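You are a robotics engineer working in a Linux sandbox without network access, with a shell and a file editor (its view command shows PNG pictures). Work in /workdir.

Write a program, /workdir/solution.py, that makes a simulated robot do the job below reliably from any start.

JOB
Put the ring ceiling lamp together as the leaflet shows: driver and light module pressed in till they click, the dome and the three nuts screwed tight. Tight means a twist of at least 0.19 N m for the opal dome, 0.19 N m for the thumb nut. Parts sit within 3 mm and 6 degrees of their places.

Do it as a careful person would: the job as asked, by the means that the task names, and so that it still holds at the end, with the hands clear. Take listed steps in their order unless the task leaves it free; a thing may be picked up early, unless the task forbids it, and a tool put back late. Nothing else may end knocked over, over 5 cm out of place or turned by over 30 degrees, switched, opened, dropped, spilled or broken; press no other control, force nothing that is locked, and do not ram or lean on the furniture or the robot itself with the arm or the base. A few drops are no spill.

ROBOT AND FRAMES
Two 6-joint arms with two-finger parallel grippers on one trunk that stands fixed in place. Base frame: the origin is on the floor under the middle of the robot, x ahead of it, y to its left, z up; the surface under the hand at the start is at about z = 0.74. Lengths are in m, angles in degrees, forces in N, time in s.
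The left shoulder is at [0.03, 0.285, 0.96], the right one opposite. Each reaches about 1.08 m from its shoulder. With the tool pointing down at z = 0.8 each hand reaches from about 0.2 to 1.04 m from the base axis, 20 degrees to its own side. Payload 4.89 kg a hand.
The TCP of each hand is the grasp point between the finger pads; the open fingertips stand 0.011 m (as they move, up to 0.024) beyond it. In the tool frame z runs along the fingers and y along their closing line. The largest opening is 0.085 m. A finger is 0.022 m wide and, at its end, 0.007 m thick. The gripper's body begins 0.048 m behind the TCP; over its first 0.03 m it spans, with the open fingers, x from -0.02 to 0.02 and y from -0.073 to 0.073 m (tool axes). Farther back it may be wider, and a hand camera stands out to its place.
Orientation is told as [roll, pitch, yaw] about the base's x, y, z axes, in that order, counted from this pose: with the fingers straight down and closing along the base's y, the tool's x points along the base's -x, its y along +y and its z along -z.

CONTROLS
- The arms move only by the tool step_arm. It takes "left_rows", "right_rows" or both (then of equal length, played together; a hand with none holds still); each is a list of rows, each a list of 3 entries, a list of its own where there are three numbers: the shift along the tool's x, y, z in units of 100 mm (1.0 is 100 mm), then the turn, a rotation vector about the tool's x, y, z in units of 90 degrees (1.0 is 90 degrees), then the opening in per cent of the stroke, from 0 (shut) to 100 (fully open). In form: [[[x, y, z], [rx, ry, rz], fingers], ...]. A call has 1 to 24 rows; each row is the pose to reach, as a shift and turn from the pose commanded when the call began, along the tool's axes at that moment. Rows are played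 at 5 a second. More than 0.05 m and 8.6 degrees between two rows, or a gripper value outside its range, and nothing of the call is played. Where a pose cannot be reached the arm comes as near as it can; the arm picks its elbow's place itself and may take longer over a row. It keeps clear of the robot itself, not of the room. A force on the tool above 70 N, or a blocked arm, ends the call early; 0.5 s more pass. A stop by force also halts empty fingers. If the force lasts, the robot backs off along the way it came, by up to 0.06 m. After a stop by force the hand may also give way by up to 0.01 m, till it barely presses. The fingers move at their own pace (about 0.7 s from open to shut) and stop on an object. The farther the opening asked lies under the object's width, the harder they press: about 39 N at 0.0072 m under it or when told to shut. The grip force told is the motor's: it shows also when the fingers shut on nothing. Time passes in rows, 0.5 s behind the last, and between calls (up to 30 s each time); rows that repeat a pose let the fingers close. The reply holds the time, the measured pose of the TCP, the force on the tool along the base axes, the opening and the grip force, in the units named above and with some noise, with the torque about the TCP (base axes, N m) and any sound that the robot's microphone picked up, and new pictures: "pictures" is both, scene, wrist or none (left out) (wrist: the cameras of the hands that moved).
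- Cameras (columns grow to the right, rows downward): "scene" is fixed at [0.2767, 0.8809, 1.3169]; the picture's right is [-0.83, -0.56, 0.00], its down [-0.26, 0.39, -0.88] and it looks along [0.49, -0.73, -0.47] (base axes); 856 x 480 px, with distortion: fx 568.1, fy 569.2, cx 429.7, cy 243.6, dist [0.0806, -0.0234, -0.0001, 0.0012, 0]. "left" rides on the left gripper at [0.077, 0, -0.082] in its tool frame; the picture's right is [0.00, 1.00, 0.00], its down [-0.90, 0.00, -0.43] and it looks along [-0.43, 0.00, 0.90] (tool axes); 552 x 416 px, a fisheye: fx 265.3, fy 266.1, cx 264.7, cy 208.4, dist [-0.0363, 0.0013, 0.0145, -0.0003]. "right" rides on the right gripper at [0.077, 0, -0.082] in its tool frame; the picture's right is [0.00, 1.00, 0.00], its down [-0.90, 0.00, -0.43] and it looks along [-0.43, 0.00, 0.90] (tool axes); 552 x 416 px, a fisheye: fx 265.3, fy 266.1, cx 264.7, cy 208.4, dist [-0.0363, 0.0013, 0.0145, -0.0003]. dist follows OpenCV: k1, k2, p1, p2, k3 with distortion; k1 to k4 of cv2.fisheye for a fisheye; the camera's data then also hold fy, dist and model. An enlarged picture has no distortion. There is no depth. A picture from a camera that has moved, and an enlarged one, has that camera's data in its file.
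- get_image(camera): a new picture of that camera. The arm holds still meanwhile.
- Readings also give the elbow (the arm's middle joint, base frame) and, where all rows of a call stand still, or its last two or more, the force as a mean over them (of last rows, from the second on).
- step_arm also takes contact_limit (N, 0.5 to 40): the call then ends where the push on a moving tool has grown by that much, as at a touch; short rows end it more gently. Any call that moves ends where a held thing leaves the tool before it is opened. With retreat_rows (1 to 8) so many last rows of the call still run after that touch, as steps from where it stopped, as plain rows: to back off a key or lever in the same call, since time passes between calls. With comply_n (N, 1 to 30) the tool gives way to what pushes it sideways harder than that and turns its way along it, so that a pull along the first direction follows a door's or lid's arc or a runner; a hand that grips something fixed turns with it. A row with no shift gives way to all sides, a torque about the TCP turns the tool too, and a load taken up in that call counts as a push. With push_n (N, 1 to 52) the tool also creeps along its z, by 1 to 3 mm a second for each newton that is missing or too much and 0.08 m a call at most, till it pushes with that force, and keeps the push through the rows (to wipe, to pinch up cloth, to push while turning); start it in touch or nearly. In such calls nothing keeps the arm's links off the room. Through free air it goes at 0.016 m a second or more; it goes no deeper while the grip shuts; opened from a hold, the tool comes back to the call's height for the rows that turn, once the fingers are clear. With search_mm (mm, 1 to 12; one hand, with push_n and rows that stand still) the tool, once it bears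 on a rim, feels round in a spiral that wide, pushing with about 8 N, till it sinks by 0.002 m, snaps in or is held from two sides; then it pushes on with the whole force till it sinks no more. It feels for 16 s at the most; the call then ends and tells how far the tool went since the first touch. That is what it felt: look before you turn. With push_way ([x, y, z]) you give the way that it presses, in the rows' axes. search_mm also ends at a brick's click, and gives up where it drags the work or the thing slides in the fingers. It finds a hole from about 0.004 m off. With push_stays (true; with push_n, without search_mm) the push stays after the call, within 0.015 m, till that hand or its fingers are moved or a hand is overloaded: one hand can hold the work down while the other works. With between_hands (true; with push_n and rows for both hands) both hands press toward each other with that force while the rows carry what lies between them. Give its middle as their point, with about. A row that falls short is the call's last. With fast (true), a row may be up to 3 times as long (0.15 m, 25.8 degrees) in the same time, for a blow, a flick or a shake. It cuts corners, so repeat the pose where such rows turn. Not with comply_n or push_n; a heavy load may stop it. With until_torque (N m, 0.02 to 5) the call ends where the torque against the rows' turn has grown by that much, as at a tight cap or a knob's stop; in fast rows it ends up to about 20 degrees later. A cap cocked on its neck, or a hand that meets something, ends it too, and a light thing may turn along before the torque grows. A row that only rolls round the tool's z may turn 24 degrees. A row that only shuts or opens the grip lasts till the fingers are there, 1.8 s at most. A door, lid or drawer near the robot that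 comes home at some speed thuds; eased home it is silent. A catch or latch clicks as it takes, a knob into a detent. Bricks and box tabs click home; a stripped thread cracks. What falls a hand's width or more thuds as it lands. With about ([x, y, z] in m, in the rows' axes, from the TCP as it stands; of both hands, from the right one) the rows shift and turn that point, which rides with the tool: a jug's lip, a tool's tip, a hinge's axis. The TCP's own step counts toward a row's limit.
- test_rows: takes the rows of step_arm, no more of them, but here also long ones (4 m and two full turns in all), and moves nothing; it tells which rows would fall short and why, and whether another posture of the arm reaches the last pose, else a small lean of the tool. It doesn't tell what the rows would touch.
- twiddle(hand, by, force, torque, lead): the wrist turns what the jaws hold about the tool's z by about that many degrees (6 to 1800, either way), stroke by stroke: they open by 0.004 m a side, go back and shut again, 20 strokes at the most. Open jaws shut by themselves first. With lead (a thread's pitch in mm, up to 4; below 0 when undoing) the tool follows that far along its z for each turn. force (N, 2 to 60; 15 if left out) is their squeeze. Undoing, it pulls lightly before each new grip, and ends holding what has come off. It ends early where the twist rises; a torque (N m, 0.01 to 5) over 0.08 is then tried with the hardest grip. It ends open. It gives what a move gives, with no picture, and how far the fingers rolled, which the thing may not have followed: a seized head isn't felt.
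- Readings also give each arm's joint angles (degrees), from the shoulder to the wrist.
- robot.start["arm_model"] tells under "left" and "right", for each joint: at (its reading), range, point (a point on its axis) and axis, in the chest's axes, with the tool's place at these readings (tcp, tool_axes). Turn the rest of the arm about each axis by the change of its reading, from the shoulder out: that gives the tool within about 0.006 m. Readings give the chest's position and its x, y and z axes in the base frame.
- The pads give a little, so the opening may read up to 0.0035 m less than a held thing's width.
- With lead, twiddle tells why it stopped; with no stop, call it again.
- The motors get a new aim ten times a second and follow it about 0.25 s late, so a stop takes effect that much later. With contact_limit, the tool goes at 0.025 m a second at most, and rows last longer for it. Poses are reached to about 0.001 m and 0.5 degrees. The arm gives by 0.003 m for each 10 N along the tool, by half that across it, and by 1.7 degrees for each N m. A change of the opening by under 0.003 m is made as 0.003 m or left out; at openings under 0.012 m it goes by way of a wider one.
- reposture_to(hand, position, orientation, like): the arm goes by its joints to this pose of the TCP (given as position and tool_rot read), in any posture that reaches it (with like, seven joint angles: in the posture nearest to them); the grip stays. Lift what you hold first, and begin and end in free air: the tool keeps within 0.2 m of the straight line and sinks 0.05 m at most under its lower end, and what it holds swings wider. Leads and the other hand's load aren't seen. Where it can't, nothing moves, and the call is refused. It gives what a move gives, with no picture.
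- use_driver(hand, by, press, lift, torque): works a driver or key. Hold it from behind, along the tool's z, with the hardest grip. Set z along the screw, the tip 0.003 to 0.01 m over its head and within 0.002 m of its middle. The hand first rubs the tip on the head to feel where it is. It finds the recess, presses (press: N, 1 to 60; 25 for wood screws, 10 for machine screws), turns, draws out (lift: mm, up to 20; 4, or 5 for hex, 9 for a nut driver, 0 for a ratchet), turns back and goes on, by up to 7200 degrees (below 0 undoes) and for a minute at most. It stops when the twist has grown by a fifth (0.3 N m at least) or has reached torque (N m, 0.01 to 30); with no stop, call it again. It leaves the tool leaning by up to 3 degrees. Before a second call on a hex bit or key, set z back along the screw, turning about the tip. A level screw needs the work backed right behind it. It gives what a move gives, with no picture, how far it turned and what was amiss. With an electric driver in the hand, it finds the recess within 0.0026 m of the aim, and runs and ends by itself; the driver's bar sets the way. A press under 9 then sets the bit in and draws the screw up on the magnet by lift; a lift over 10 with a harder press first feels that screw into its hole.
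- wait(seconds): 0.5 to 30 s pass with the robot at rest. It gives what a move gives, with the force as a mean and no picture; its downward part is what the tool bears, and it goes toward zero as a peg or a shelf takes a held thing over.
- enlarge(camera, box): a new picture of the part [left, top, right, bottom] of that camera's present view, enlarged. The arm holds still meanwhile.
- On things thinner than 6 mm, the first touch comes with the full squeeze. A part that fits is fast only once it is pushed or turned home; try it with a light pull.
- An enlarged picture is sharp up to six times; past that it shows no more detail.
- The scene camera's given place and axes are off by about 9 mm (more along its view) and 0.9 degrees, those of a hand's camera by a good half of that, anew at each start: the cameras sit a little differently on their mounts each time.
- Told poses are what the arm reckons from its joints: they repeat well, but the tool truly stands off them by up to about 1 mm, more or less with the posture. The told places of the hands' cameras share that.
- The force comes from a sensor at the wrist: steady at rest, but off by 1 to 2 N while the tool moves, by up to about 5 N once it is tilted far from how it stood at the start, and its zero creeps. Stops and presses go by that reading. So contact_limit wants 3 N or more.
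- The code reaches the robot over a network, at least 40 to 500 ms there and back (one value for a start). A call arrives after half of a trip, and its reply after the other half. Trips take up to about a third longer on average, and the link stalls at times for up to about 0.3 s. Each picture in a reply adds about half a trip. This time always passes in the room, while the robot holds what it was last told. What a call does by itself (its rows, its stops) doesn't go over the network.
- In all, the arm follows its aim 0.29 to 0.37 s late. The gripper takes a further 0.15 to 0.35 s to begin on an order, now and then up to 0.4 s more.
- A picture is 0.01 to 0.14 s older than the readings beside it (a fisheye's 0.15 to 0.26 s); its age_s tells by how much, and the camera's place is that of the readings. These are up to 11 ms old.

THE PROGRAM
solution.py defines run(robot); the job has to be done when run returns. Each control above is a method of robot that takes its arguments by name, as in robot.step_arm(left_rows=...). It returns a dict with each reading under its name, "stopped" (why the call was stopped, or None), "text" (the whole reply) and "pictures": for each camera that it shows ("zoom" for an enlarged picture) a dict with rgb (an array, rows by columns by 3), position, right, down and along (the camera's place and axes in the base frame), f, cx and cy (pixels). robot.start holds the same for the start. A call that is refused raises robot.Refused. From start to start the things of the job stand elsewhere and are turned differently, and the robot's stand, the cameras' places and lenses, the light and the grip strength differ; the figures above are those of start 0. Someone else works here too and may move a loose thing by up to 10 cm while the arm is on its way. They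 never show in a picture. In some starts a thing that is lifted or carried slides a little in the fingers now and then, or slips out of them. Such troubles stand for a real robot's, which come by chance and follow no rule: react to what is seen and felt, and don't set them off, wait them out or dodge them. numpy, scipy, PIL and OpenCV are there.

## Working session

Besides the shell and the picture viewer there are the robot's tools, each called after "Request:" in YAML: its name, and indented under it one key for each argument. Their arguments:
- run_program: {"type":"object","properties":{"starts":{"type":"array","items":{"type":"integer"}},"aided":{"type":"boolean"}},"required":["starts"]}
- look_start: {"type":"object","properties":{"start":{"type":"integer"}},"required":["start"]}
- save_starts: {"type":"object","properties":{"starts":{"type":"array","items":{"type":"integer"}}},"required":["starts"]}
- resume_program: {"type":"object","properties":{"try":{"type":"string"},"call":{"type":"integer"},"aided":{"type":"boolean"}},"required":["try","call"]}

Start 0 reads:
clock: 0.0
left_position: [0.532, 0.1779, 1.0721]
left_tool_rot: [0.0, 0.0, -0.1]
left_force: [0.0, 0.0, 0.0]
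left_torque: [0.0, 0.0, 0.0]
left_opening: 0.0851
left_gripper_force: 0.0
left_joint angles: [12.5, 3.7, 0.0, 96.6, 100.2, 90.0, 12.4]
left_elbow: [0.085, 0.407, 1.384]
right_position: [0.5321, -0.1758, 1.1076]
right_tool_rot: [0.1, -0.1, 0.0]
right_force: [0.0, 0.0, 0.0]
right_torque: [0.0, 0.0, 0.0]
right_opening: 0.0851
right_gripper_force: 0.1
right_joint angles: [12.7, 3.2, 0.0, 91.9, 95.2, 89.9, 12.8]
right_elbow: [0.081, -0.4082, 1.384]
chest position: [0.0001, -0.0, 0.96]
chest axes: [[1.0, 0.0, 0.0], [0.0, 1.0, 0.0], [0.0, 0.0, 1.0]]
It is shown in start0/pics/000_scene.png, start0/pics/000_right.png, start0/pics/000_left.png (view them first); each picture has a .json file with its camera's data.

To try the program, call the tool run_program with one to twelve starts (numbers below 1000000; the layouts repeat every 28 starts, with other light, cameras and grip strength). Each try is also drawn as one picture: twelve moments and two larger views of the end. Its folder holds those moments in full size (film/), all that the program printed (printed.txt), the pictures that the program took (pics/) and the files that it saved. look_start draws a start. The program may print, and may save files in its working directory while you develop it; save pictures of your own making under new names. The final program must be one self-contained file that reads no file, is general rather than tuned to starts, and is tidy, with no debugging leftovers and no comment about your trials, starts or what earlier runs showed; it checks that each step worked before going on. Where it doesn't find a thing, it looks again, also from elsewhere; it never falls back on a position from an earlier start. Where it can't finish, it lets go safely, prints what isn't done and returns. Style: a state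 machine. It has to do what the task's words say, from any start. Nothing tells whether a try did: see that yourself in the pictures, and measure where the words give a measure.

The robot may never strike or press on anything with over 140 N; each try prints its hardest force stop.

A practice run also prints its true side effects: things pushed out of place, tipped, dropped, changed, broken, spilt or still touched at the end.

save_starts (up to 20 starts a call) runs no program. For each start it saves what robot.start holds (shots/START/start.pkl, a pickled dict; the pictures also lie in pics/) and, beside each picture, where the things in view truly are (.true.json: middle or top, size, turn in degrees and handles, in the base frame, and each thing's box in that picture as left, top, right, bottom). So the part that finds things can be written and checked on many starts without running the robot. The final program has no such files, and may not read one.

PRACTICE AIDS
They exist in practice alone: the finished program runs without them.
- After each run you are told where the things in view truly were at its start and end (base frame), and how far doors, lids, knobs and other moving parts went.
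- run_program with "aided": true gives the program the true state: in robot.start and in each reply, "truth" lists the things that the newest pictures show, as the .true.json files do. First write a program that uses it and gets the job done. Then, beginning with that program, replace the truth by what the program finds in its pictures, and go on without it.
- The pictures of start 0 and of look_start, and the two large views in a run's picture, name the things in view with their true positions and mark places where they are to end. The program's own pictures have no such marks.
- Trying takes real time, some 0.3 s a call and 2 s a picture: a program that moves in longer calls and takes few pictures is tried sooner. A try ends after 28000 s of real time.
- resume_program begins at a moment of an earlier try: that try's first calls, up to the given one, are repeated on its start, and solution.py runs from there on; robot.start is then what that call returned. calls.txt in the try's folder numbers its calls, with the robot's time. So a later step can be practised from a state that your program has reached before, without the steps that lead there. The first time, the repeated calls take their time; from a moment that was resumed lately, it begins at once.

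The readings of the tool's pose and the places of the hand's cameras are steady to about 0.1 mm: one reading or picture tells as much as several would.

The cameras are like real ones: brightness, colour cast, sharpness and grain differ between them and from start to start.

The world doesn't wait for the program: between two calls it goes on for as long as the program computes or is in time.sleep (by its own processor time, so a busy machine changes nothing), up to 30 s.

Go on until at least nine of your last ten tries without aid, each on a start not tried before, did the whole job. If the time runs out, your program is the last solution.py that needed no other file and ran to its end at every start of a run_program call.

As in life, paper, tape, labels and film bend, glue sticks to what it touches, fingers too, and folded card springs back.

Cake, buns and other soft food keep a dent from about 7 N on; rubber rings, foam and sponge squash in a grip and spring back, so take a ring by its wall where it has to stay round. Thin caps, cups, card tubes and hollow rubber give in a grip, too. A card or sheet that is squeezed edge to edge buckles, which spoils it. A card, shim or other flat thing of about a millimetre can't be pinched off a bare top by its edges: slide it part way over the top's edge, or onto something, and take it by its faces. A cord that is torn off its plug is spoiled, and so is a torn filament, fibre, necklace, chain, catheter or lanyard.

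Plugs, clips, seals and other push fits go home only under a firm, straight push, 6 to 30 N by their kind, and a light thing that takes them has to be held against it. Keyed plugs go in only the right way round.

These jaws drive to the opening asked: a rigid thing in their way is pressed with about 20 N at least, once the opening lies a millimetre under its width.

```bash
cd /workdir; ls -laR . | head -50; cat start0/pics/*.json; nproc; free -g; python3 -c "import cv2, scipy, numpy; print(cv2.__version__, scipy.__version__, numpy.__version__)"; pip list 2>/dev/null | head -100
```

```text
.:
total 16
drwxr-xr-x  4 agent agent 4096 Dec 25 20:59 .
drwxr-xr-x 22 root  root  4096 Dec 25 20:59 ..
drwxr-xr-x  2 agent agent 4096 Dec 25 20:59 pics
drwxr-xr-x  3 agent agent 4096 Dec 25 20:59 start0

./pics:
total 8
drwxr-xr-x 2 agent agent 4096 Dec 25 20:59 .
drwxr-xr-x 4 agent agent 4096 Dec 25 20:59 ..

./start0:
total 12
drwxr-xr-x 3 agent agent 4096 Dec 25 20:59 .
drwxr-xr-x 4 agent agent 4096 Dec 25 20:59 ..
drwxr-xr-x 2 agent agent 4096 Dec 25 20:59 pics

./start0/pics:
total 1256
drwxr-xr-x 2 agent agent   4096 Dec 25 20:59 .
drwxr-xr-x 3 agent agent   4096 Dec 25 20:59 ..
-rw-r--r-- 1 agent agent    273 Jan  1  1970 000_left.json
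-rw-r--r-- 1 agent agent 326126 Jan  1  1970 000_left.png
-rw-r--r-- 1 agent agent    273 Jan  1  1970 000_right.json
-rw-r--r-- 1 agent agent 362654 Jan  1  1970 000_right.png
-rw-r--r-- 1 agent agent    276 Jan  1  1970 000_scene.json
-rw-r--r-- 1 agent agent 570088 Jan  1  1970 000_scene.png
{"position": [0.4544, 0.1788, 1.1548], "right": [0.001, 1.0, -0.0001], "down": [0.9025, -0.0008, 0.4307], "along": [0.4307, -0.0005, -0.9024], "f": 265.3, "cx": 264.7, "cy": 208.4, "fy": 266.1, "dist": [-0.0363, 0.0013, 0.0145, -0.0003], "model": "fisheye", "age_s": 0.168}{"position": [0.455, -0.1753, 1.1888], "right": [-0.0001, 1.0, 0.0009], "down": [0.9018, -0.0003, 0.4321], "along": [0.4321, 0.0008, -0.9018], "f": 265.3, "cx": 264.7, "cy": 208.4, "fy": 266.1, "dist": [-0.0363, 0.0013, 0.0145, -0.0003], "model": "fisheye", "age_s": 0.244}{"position": [0.2767, 0.8809, 1.3169], "right": [-0.8299, -0.5579, 0.0], "down": [-0.2633, 0.3917, -0.8816], "along": [0.4919, -0.7316, -0.472], "f": 568.1, "cx": 429.7, "cy": 243.6, "fy": 569.2, "dist": [0.0806, -0.0234, -0.0001, 0.0012, 0], "model": "radial", "age_s": 0.04}2
               total        used        free      shared  buff/cache   available
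Mem:               3           0           3           0           0           3
Swap:              0           0           0
4.12.0 1.16.1 2.3.5
```

View /workdir/start0/pics/000_scene.png

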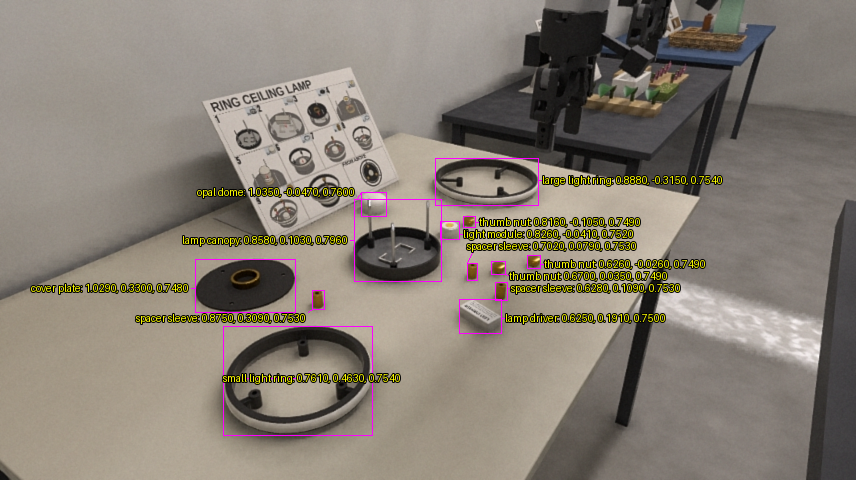

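View /workdir/start0/pics/000_left.png

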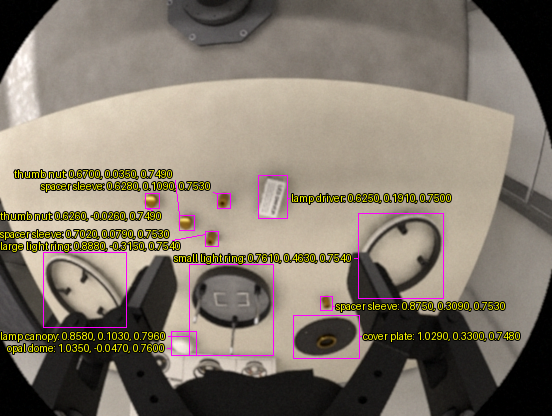

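View /workdir/start0/pics/000_right.png

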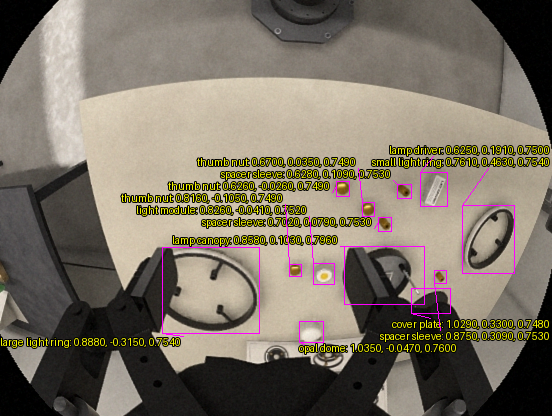

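```bash
cd /workdir; cat > solution.py <<'EOF'
import numpy as np, cv2
def run(robot):
    print({k:(v if k not in('pictures',) else None) for k,v in robot.start.items()})
    for i,b in enumerate([[195,60,405,240],[200,85,300,165],[280,65,380,145],[225,140,325,235],[300,115,400,205],[340,185,470,285],[440,200,560,340],[185,245,335,325],[215,320,385,440],[425,150,545,215]]):
        r=robot.enlarge(camera='scene',box=b)
        print(r['text'], r['pictures']['zoom']['rgb'].shape)
EOF
```

```text
(no output)
```

Request:
run_program:
  starts: [0]
  aided: true

```text
start 0: the program ran to its end; ended at 1 s after 10 calls; force stops 0; side effects: none; picture: runs/001_start0/film.png
truly, at the start (base frame, m): lamp canopy middle [0.858, 0.103, 0.796], turned -90.0 degrees; cover plate middle [1.029, 0.33, 0.748], turned -92.0 degrees; small light ring middle [0.761, 0.463, 0.754], turned -18.0 degrees; large light ring middle [0.888, -0.315, 0.754], turned -59.0 degrees; spacer sleeve middle [0.875, 0.309, 0.753], turned -87.0 degrees; spacer sleeve middle [0.702, 0.079, 0.753], turned 159.0 degrees; spacer sleeve middle [0.628, 0.109, 0.753], turned -168.0 degrees; lamp driver middle [0.625, 0.191, 0.75], turned -15.0 degrees; light module middle [0.826, -0.041, 0.752], turned 120.0 degrees; opal dome middle [1.035, -0.047, 0.76], turned -82.0 degrees; thumb nut middle [0.626, -0.026, 0.749], turned -127.0 degrees; thumb nut middle [0.816, -0.105, 0.749], turned 85.0 degrees; thumb nut middle [0.67, 0.035, 0.749], turned 85.0 degrees
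truly, at the end (base frame, m): lamp canopy middle [0.858, 0.103, 0.796], turned -90.0 degrees; cover plate middle [1.029, 0.33, 0.748], turned -92.0 degrees; small light ring middle [0.761, 0.463, 0.754], turned -18.0 degrees; large light ring middle [0.888, -0.315, 0.754], turned -59.0 degrees; spacer sleeve middle [0.875, 0.309, 0.753], turned -87.0 degrees; spacer sleeve middle [0.702, 0.079, 0.753], turned 159.0 degrees; spacer sleeve middle [0.628, 0.109, 0.753], turned -168.0 degrees; lamp driver middle [0.625, 0.191, 0.75], turned -15.0 degrees; light module middle [0.826, -0.041, 0.752], turned 120.0 degrees; opal dome middle [1.035, -0.047, 0.76], turned -82.0 degrees; thumb nut middle [0.626, -0.026, 0.749], turned -127.0 degrees; thumb nut middle [0.816, -0.105, 0.749], turned 85.0 degrees; thumb nut middle [0.67, 0.035, 0.749], turned 85.0 degrees
z': [0.74, 0.78]}, {'name': 'thumb nut', 'centre': [0.626, -0.026, 0.749], 'size': [0.025, 0.025, 0.018], 'yaw': -127.0, 'tilt': 0, 'foot_top_z': [0.74, 0.758]}, {'name': 'thumb nut', 'centre': [0.816, -0.105, 0.749], 'size': [0.025, 0.025, 0.018], 'yaw': 85.0, 'tilt': 0, 'foot_top_z': [0.74, 0.758]}, {'name': 'thumb nut', 'centre': [0.67, 0.035, 0.749], 'size': [0.025, 0.025, 0.018], 'yaw': 85.0, 'tilt': 0, 'foot_top_z': [0.74, 0.758]}], 'pictures': None, 'arm_model': {'left': {'at': [12.53, 3.73, 0.0, 96.55, 100.24, 90.0, 12.43], 'range': [[-170.0, 170.0], [-95.0, 112.0], [0.0, 0.0], [2.0, 164.0], [-66.0, 273.0], [-170.0, 170.0], [-175.0, 175.0]], 'point': [[0.06, 0.42, 0.0], [0.0301, 0.2853, 0.0], [0.0301, 0.2853, 0.0], [0.0855, 0.4072, 0.4241], [0.462, 0.3235, 0.3542], [0.4344, 0.1995, 0.3542], [0.532, 0.1778, 0.2541]], 'axis': [[0.0, 0.0, -1.0], [0.217, 0.9762, 0.0], [0.0, 0.0, 0.0], [0.217, 0.9762, 0.0], [-0.217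, -0.9762, 0.0], [0.9762, -0.217, -0.0006], [0.0006, -0.0001, 1.0]], 'slides': [False, False, False, False, False, False, False], 'tcp': [0.5319, 0.1778, 0.1121], 'tool_axes': [[-1.0, 0.0018, 0.0006], [0.0018, 1.0, 0.0001], [-0.0006, 0.0001, -1.0]]}, 'right': {'at': [12.73, 3.18, 0.0, 91.91, 95.16, 89.94, 12.77], 'range': [[-170.0, 170.0], [-95.0, 112.0], [0.0, 0.0], [2.0, 164.0], [-66.0, 273.0], [-170.0, 170.0], [-175.0, 175.0]], 'point': [[0.06, -0.42, 0.0], [0.0296, -0.2854, 0.0], [0.0296, -0.2854, 0.0], [0.0814, -0.408, 0.4243], [0.4623, -0.322, 0.3896], [0.4343, -0.1981, 0.3896], [0.532, -0.1759, 0.2897]], 'axis': [[0.0, 0.0, 1.0], [-0.2203, 0.9754, 0.0], [0.0, 0.0, 0.0], [-0.2203, 0.9754, 0.0], [0.2203, -0.9754, 0.0], [-0.9754, -0.2203, -0.0013], [0.001, 0.0014, -1.0]], 'slides': [False, False, False, False, False, False, False], 'tcp': [0.5321, -0.1757, 0.1477], 'tool_axes': [[-1.0, 0.0007, -0.001], [0.0007, 1.0, 0.0014], [0.001, 0.0014, -1.0]]}}}
2.69 times; it has an f, cx and cy of its own (479, 856, 3)
6.03 times; it has an f, cx and cy of its own (479, 856, 3)
6.06 times; it has an f, cx and cy of its own (479, 856, 3)
5.07 times; it has an f, cx and cy of its own (479, 856, 3)
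5.36 times; it has an f, cx and cy of its own (479, 856, 3)
4.80 times; it has an f, cx and cy of its own (479, 856, 3)
3.43 times; it has an f, cx and cy of its own (479, 856, 3)
5.81 times; it has an f, cx and cy of its own (479, 856, 3)
4.03 times; it has an f, cx and cy of its own (479, 856, 3)
7.16 times; it has an f, cx and cy of its own (479, 856, 3)
```

Request:
save_starts:
  starts: [0,1,2,3,4,5,6,7,8,9,10,11,12,13]

```text
shots/0: start.pkl, pics/000_scene.true.json, pics/000_right.true.json, pics/000_left.true.json
shots/1: start.pkl, pics/000_scene.true.json, pics/000_right.true.json, pics/000_left.true.json
shots/2: start.pkl, pics/000_scene.true.json, pics/000_right.true.json, pics/000_left.true.json
shots/3: start.pkl, pics/000_scene.true.json, pics/000_right.true.json, pics/000_left.true.json
shots/4: start.pkl, pics/000_scene.true.json, pics/000_right.true.json, pics/000_left.true.json
shots/5: start.pkl, pics/000_scene.true.json, pics/000_right.true.json, pics/000_left.true.json
shots/6: start.pkl, pics/000_scene.true.json, pics/000_right.true.json, pics/000_left.true.json
shots/7: start.pkl, pics/000_scene.true.json, pics/000_right.true.json, pics/000_left.true.json
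shots/8: start.pkl, pics/000_scene.true.json, pics/000_right.true.json, pics/000_left.true.json
shots/9: start.pkl, pics/000_scene.true.json, pics/000_right.true.json, pics/000_left.true.json
shots/10: start.pkl, pics/000_scene.true.json, pics/000_right.true.json, pics/000_left.true.json
shots/11: start.pkl, pics/000_scene.true.json, pics/000_right.true.json, pics/000_left.true.json
shots/12: start.pkl, pics/000_scene.true.json, pics/000_right.true.json, pics/000_left.true.json
shots/13: start.pkl, pics/000_scene.true.json, pics/000_right.true.json, pics/000_left.true.json
```

```bash
cd /workdir; ls -R runs | head -60; cat shots/0/pics/000_scene.true.json; echo; head -c 3000 runs/001_start0/printed.txt; cat runs/001_start0/calls.txt
```

```text
runs:
001_start0

runs/001_start0:
calls.txt
film
film.png
pics
printed.txt
solution.py

runs/001_start0/film:
00_0s.png
01_0s.png
02_0s.png
03_0s.png
04_0s.png
05_0s.png
06_1s.png
07_1s.png
08_1s.png
09_1s.png
10_1s.png
11_1s.png

runs/001_start0/pics:
000_left.json
000_left.png
000_right.json
000_right.png
000_scene.json
000_scene.png
001_zoom.json
001_zoom.png
002_zoom.json
002_zoom.png
003_zoom.json
003_zoom.png
004_zoom.json
004_zoom.png
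005_zoom.json
005_zoom.png
006_zoom.json
006_zoom.png
007_zoom.json
007_zoom.png
008_zoom.json
008_zoom.png
009_zoom.json
009_zoom.png
010_zoom.json
010_zoom.png
{"time_s": 0.0, "things": [{"name": "lamp canopy", "centre": [0.858, 0.103, 0.796], "size": [0.17, 0.17, 0.112], "yaw": -90.0, "tilt": 0, "foot_top_z": [0.74, 0.852], "box": [354, 199, 441, 281]}, {"name": "cover plate", "centre": [1.029, 0.33, 0.748], "size": [0.168, 0.169, 0.017], "yaw": -92.0, "tilt": 0, "foot_top_z": [0.74, 0.757], "box": [195, 259, 295, 312]}, {"name": "small light ring", "centre": [0.761, 0.463, 0.754], "size": [0.2, 0.2, 0.028], "yaw": -18.0, "tilt": 0, "foot_top_z": [0.74, 0.768], "box": [223, 326, 372, 435]}, {"name": "large light ring", "centre": [0.888, -0.315, 0.754], "size": [0.26, 0.26, 0.028], "yaw": -59.0, "tilt": 0, "foot_top_z": [0.74, 0.768], "box": [435, 158, 538, 205]}, {"name": "spacer sleeve", "centre": [0.875, 0.309, 0.753], "size": [0.018, 0.018, 0.026], "yaw": -87.0, "tilt": 0, "foot_top_z": [0.74, 0.766], "box": [312, 290, 324, 309]}, {"name": "spacer sleeve", "centre": [0.702, 0.079, 0.753], "size": [0.018, 0.018, 0.026], "yaw": 159.0, "tilt": 0, "foot_top_z": [0.74, 0.766], "box": [467, 263, 477, 280]}, {"name": "spacer sleeve", "centre": [0.628, 0.109, 0.753], "size": [0.018, 0.018, 0.026], "yaw": -168.0, "tilt": 0, "foot_top_z": [0.74, 0.766], "box": [495, 282, 507, 300]}, {"name": "lamp driver", "centre": [0.625, 0.191, 0.75], "size": [0.066, 0.032, 0.02], "yaw": -15.0, "tilt": 0, "foot_top_z": [0.74, 0.76], "box": [459, 299, 501, 333]}, {"name": "light module", "centre": [0.826, -0.041, 0.752], "size": [0.04, 0.04, 0.023], "yaw": 120.0, "tilt": 0, "foot_top_z": [0.74, 0.763], "box": [440, 221, 459, 239]}, {"name": "opal dome", "centre": [1.035, -0.047, 0.76], "size":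 [0.058, 0.058, 0.04], "yaw": -82.0, "tilt": 0, "foot_top_z": [0.74, 0.78], "box": [361, 192, 386, 216]}, {"name": "thumb nut", "centre": [0.626, -0.026, 0.749], "size": [0.025, 0.025, 0.018], "yaw": -127.0, "tilt": 0, "foot_top_z": [0.74, 0.758], "box": [527, 255, 540, 268]}, {"name": "thumb nut", "centre": [0.816, -0.105, 0.749], "size": [0.025, 0.025, 0.018], "yaw": 85.0, "tilt": 0, "foot_top_z": [0.74, 0.758], "box": [463, 216, 475, 227]}, {"name": "thumb nut", "centre": [0.67, 0.035, 0.749], "size": [0.025, 0.025, 0.018], "yaw": 85.0, "tilt": 0, "foot_top_z": [0.74, 0.758], "box": [491, 261, 505, 274]}]}
{'stopped': None, 'text': 'clock: 0.0\nleft_position: [0.532, 0.1779, 1.0721]\nleft_tool_rot: [0.0, 0.0, -0.1]\nleft_force: [0.0, 0.0, 0.0]\nleft_torque: [0.0, 0.0, 0.0]\nleft_opening: 0.0851\nleft_gripper_force: 0.0\nleft_joint angles: [12.5, 3.7, 0.0, 96.6, 100.2, 90.0, 12.4]\nleft_elbow: [0.085, 0.407, 1.384]\nright_position: [0.5321, -0.1758, 1.1076]\nright_tool_rot: [0.1, -0.1, 0.0]\nright_force: [0.0, 0.0, 0.0]\nright_torque: [0.0, 0.0, 0.0]\nright_opening: 0.0851\nright_gripper_force: 0.1\nright_joint angles: [12.7, 3.2, 0.0, 91.9, 95.2, 89.9, 12.8]\nright_elbow: [0.081, -0.4082, 1.384]\nchest position: [0.0001, -0.0, 0.96]\nchest axes: [[1.0, 0.0, 0.0], [0.0, 1.0, 0.0], [0.0, 0.0, 1.0]]', 'clock': 0.0, 'left_position': [0.532, 0.1779, 1.0721], 'left_tool_rot': [0.0, 0.0, -0.1], 'left_force': [0.0, 0.0, 0.0], 'left_torque': [0.0, 0.0, 0.0], 'left_opening': 0.0851, 'left_gripper_force': 0.0, 'left_joint angles': [12.5, 3.7, 0.0, 96.6, 100.2, 90.0, 12.4], 'left_elbow': [0.085, 0.407, 1.384], 'right_position': [0.5321, -0.1758, 1.1076], 'right_tool_rot': [0.1, -0.1, 0.0], 'right_force': [0.0, 0.0, 0.0], 'right_torque': [0.0, 0.0, 0.0], 'right_opening': 0.0851, 'right_gripper_force':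 0.1, 'right_joint angles': [12.7, 3.2, 0.0, 91.9, 95.2, 89.9, 12.8], 'right_elbow': [0.081, -0.4082, 1.384], 'chest position': [0.0001, -0.0, 0.96], 'chest axes': [[1.0, 0.0, 0.0], [0.0, 1.0, 0.0], [0.0, 0.0, 1.0]], 'truth': [{'name': 'lamp canopy', 'centre': [0.858, 0.103, 0.796], 'size': [0.17, 0.17, 0.112], 'yaw': -90.0, 'tilt': 0, 'foot_top_z': [0.74, 0.852]}, {'name': 'cover plate', 'centre': [1.029, 0.33, 0.748], 'size': [0.168, 0.169, 0.017], 'yaw': -92.0, 'tilt': 0, 'foot_top_z': [0.74, 0.757]}, {'name': 'small light ring', 'centre': [0.761, 0.463, 0.754], 'size': [0.2, 0.2, 0.028], 'yaw': -18.0, 'tilt': 0, 'foot_top_z': [0.74, 0.768]}, {'name': 'large light ring', 'centre': [0.888, -0.315, 0.754], 'size': [0.26, 0.26, 0.028], 'yaw': -59.0, 'tilt': 0, 'foot_top_z': [0.74, 0.768]}, {'name': 'spacer sleeve', 'centre': [0.875, 0.309, 0.753], 'size': [0.018, 0.018, 0.026], 'yaw': -87.0, 'tilt': 0, 'foot_top_z': [0.74, 0.766]}, {'name': 'spacer sleeve', 'centre': [0.702, 0.079, 0.753], 'size': [0.018, 0.018, 0.026], 'yaw': 159.0, 'tilt': 0, 'foot_top_z': [0.74, 0.766]}, {'name': 'spacer sleeve', 'centre': [0.628, 0.109, 0.753], 'size': [0.018, 0.018, 0.026], 'yaw': -168.0, 'tilt': 0, 'foot_top_z': [0.74, 0.766]}, {'name': 'lamp driver', 'centre': [0.625, 0.191, 0.75], 'size': [0.066, 0.032, 0.02], 'yaw': -15.0, 'tilt': 0, 'foot_top_z': [0.74, 0.76]}, {'name': 'light module', 'centre': [0.826, -0.041, 0.752], 'size': [0.04, 0.04, 0.023], 'yaw': 120.0, 'tilt': 0, 'foot_top_z': [0.74, 0.763]}, {'name': 'opal dome', 'centre': [1.035, -0.047, 0.76], 'size': [0.058, 0.058, 0.04], 'yaw': -82.0, 'tilt': 0, 'foot_top_z': [0.74, 0.78]}, {'name': 'thumb nut', 'centre': [0.626, -0.026, 0.749], 'size': [0.025, 0.025, 0.018], 'yaw': -127.0, 'tilt': 0, 'foot_top_z': [0.74, 0.1 0.1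 s enlarge
2 0.3 s enlarge
3 0.4 s enlarge
4 0.5 s enlarge
5 0.7 s enlarge
6 0.8 s enlarge
7 0.9 s enlarge
8 1.0 s enlarge
9 1.2 s enlarge
10 1.3 s enlarge
```

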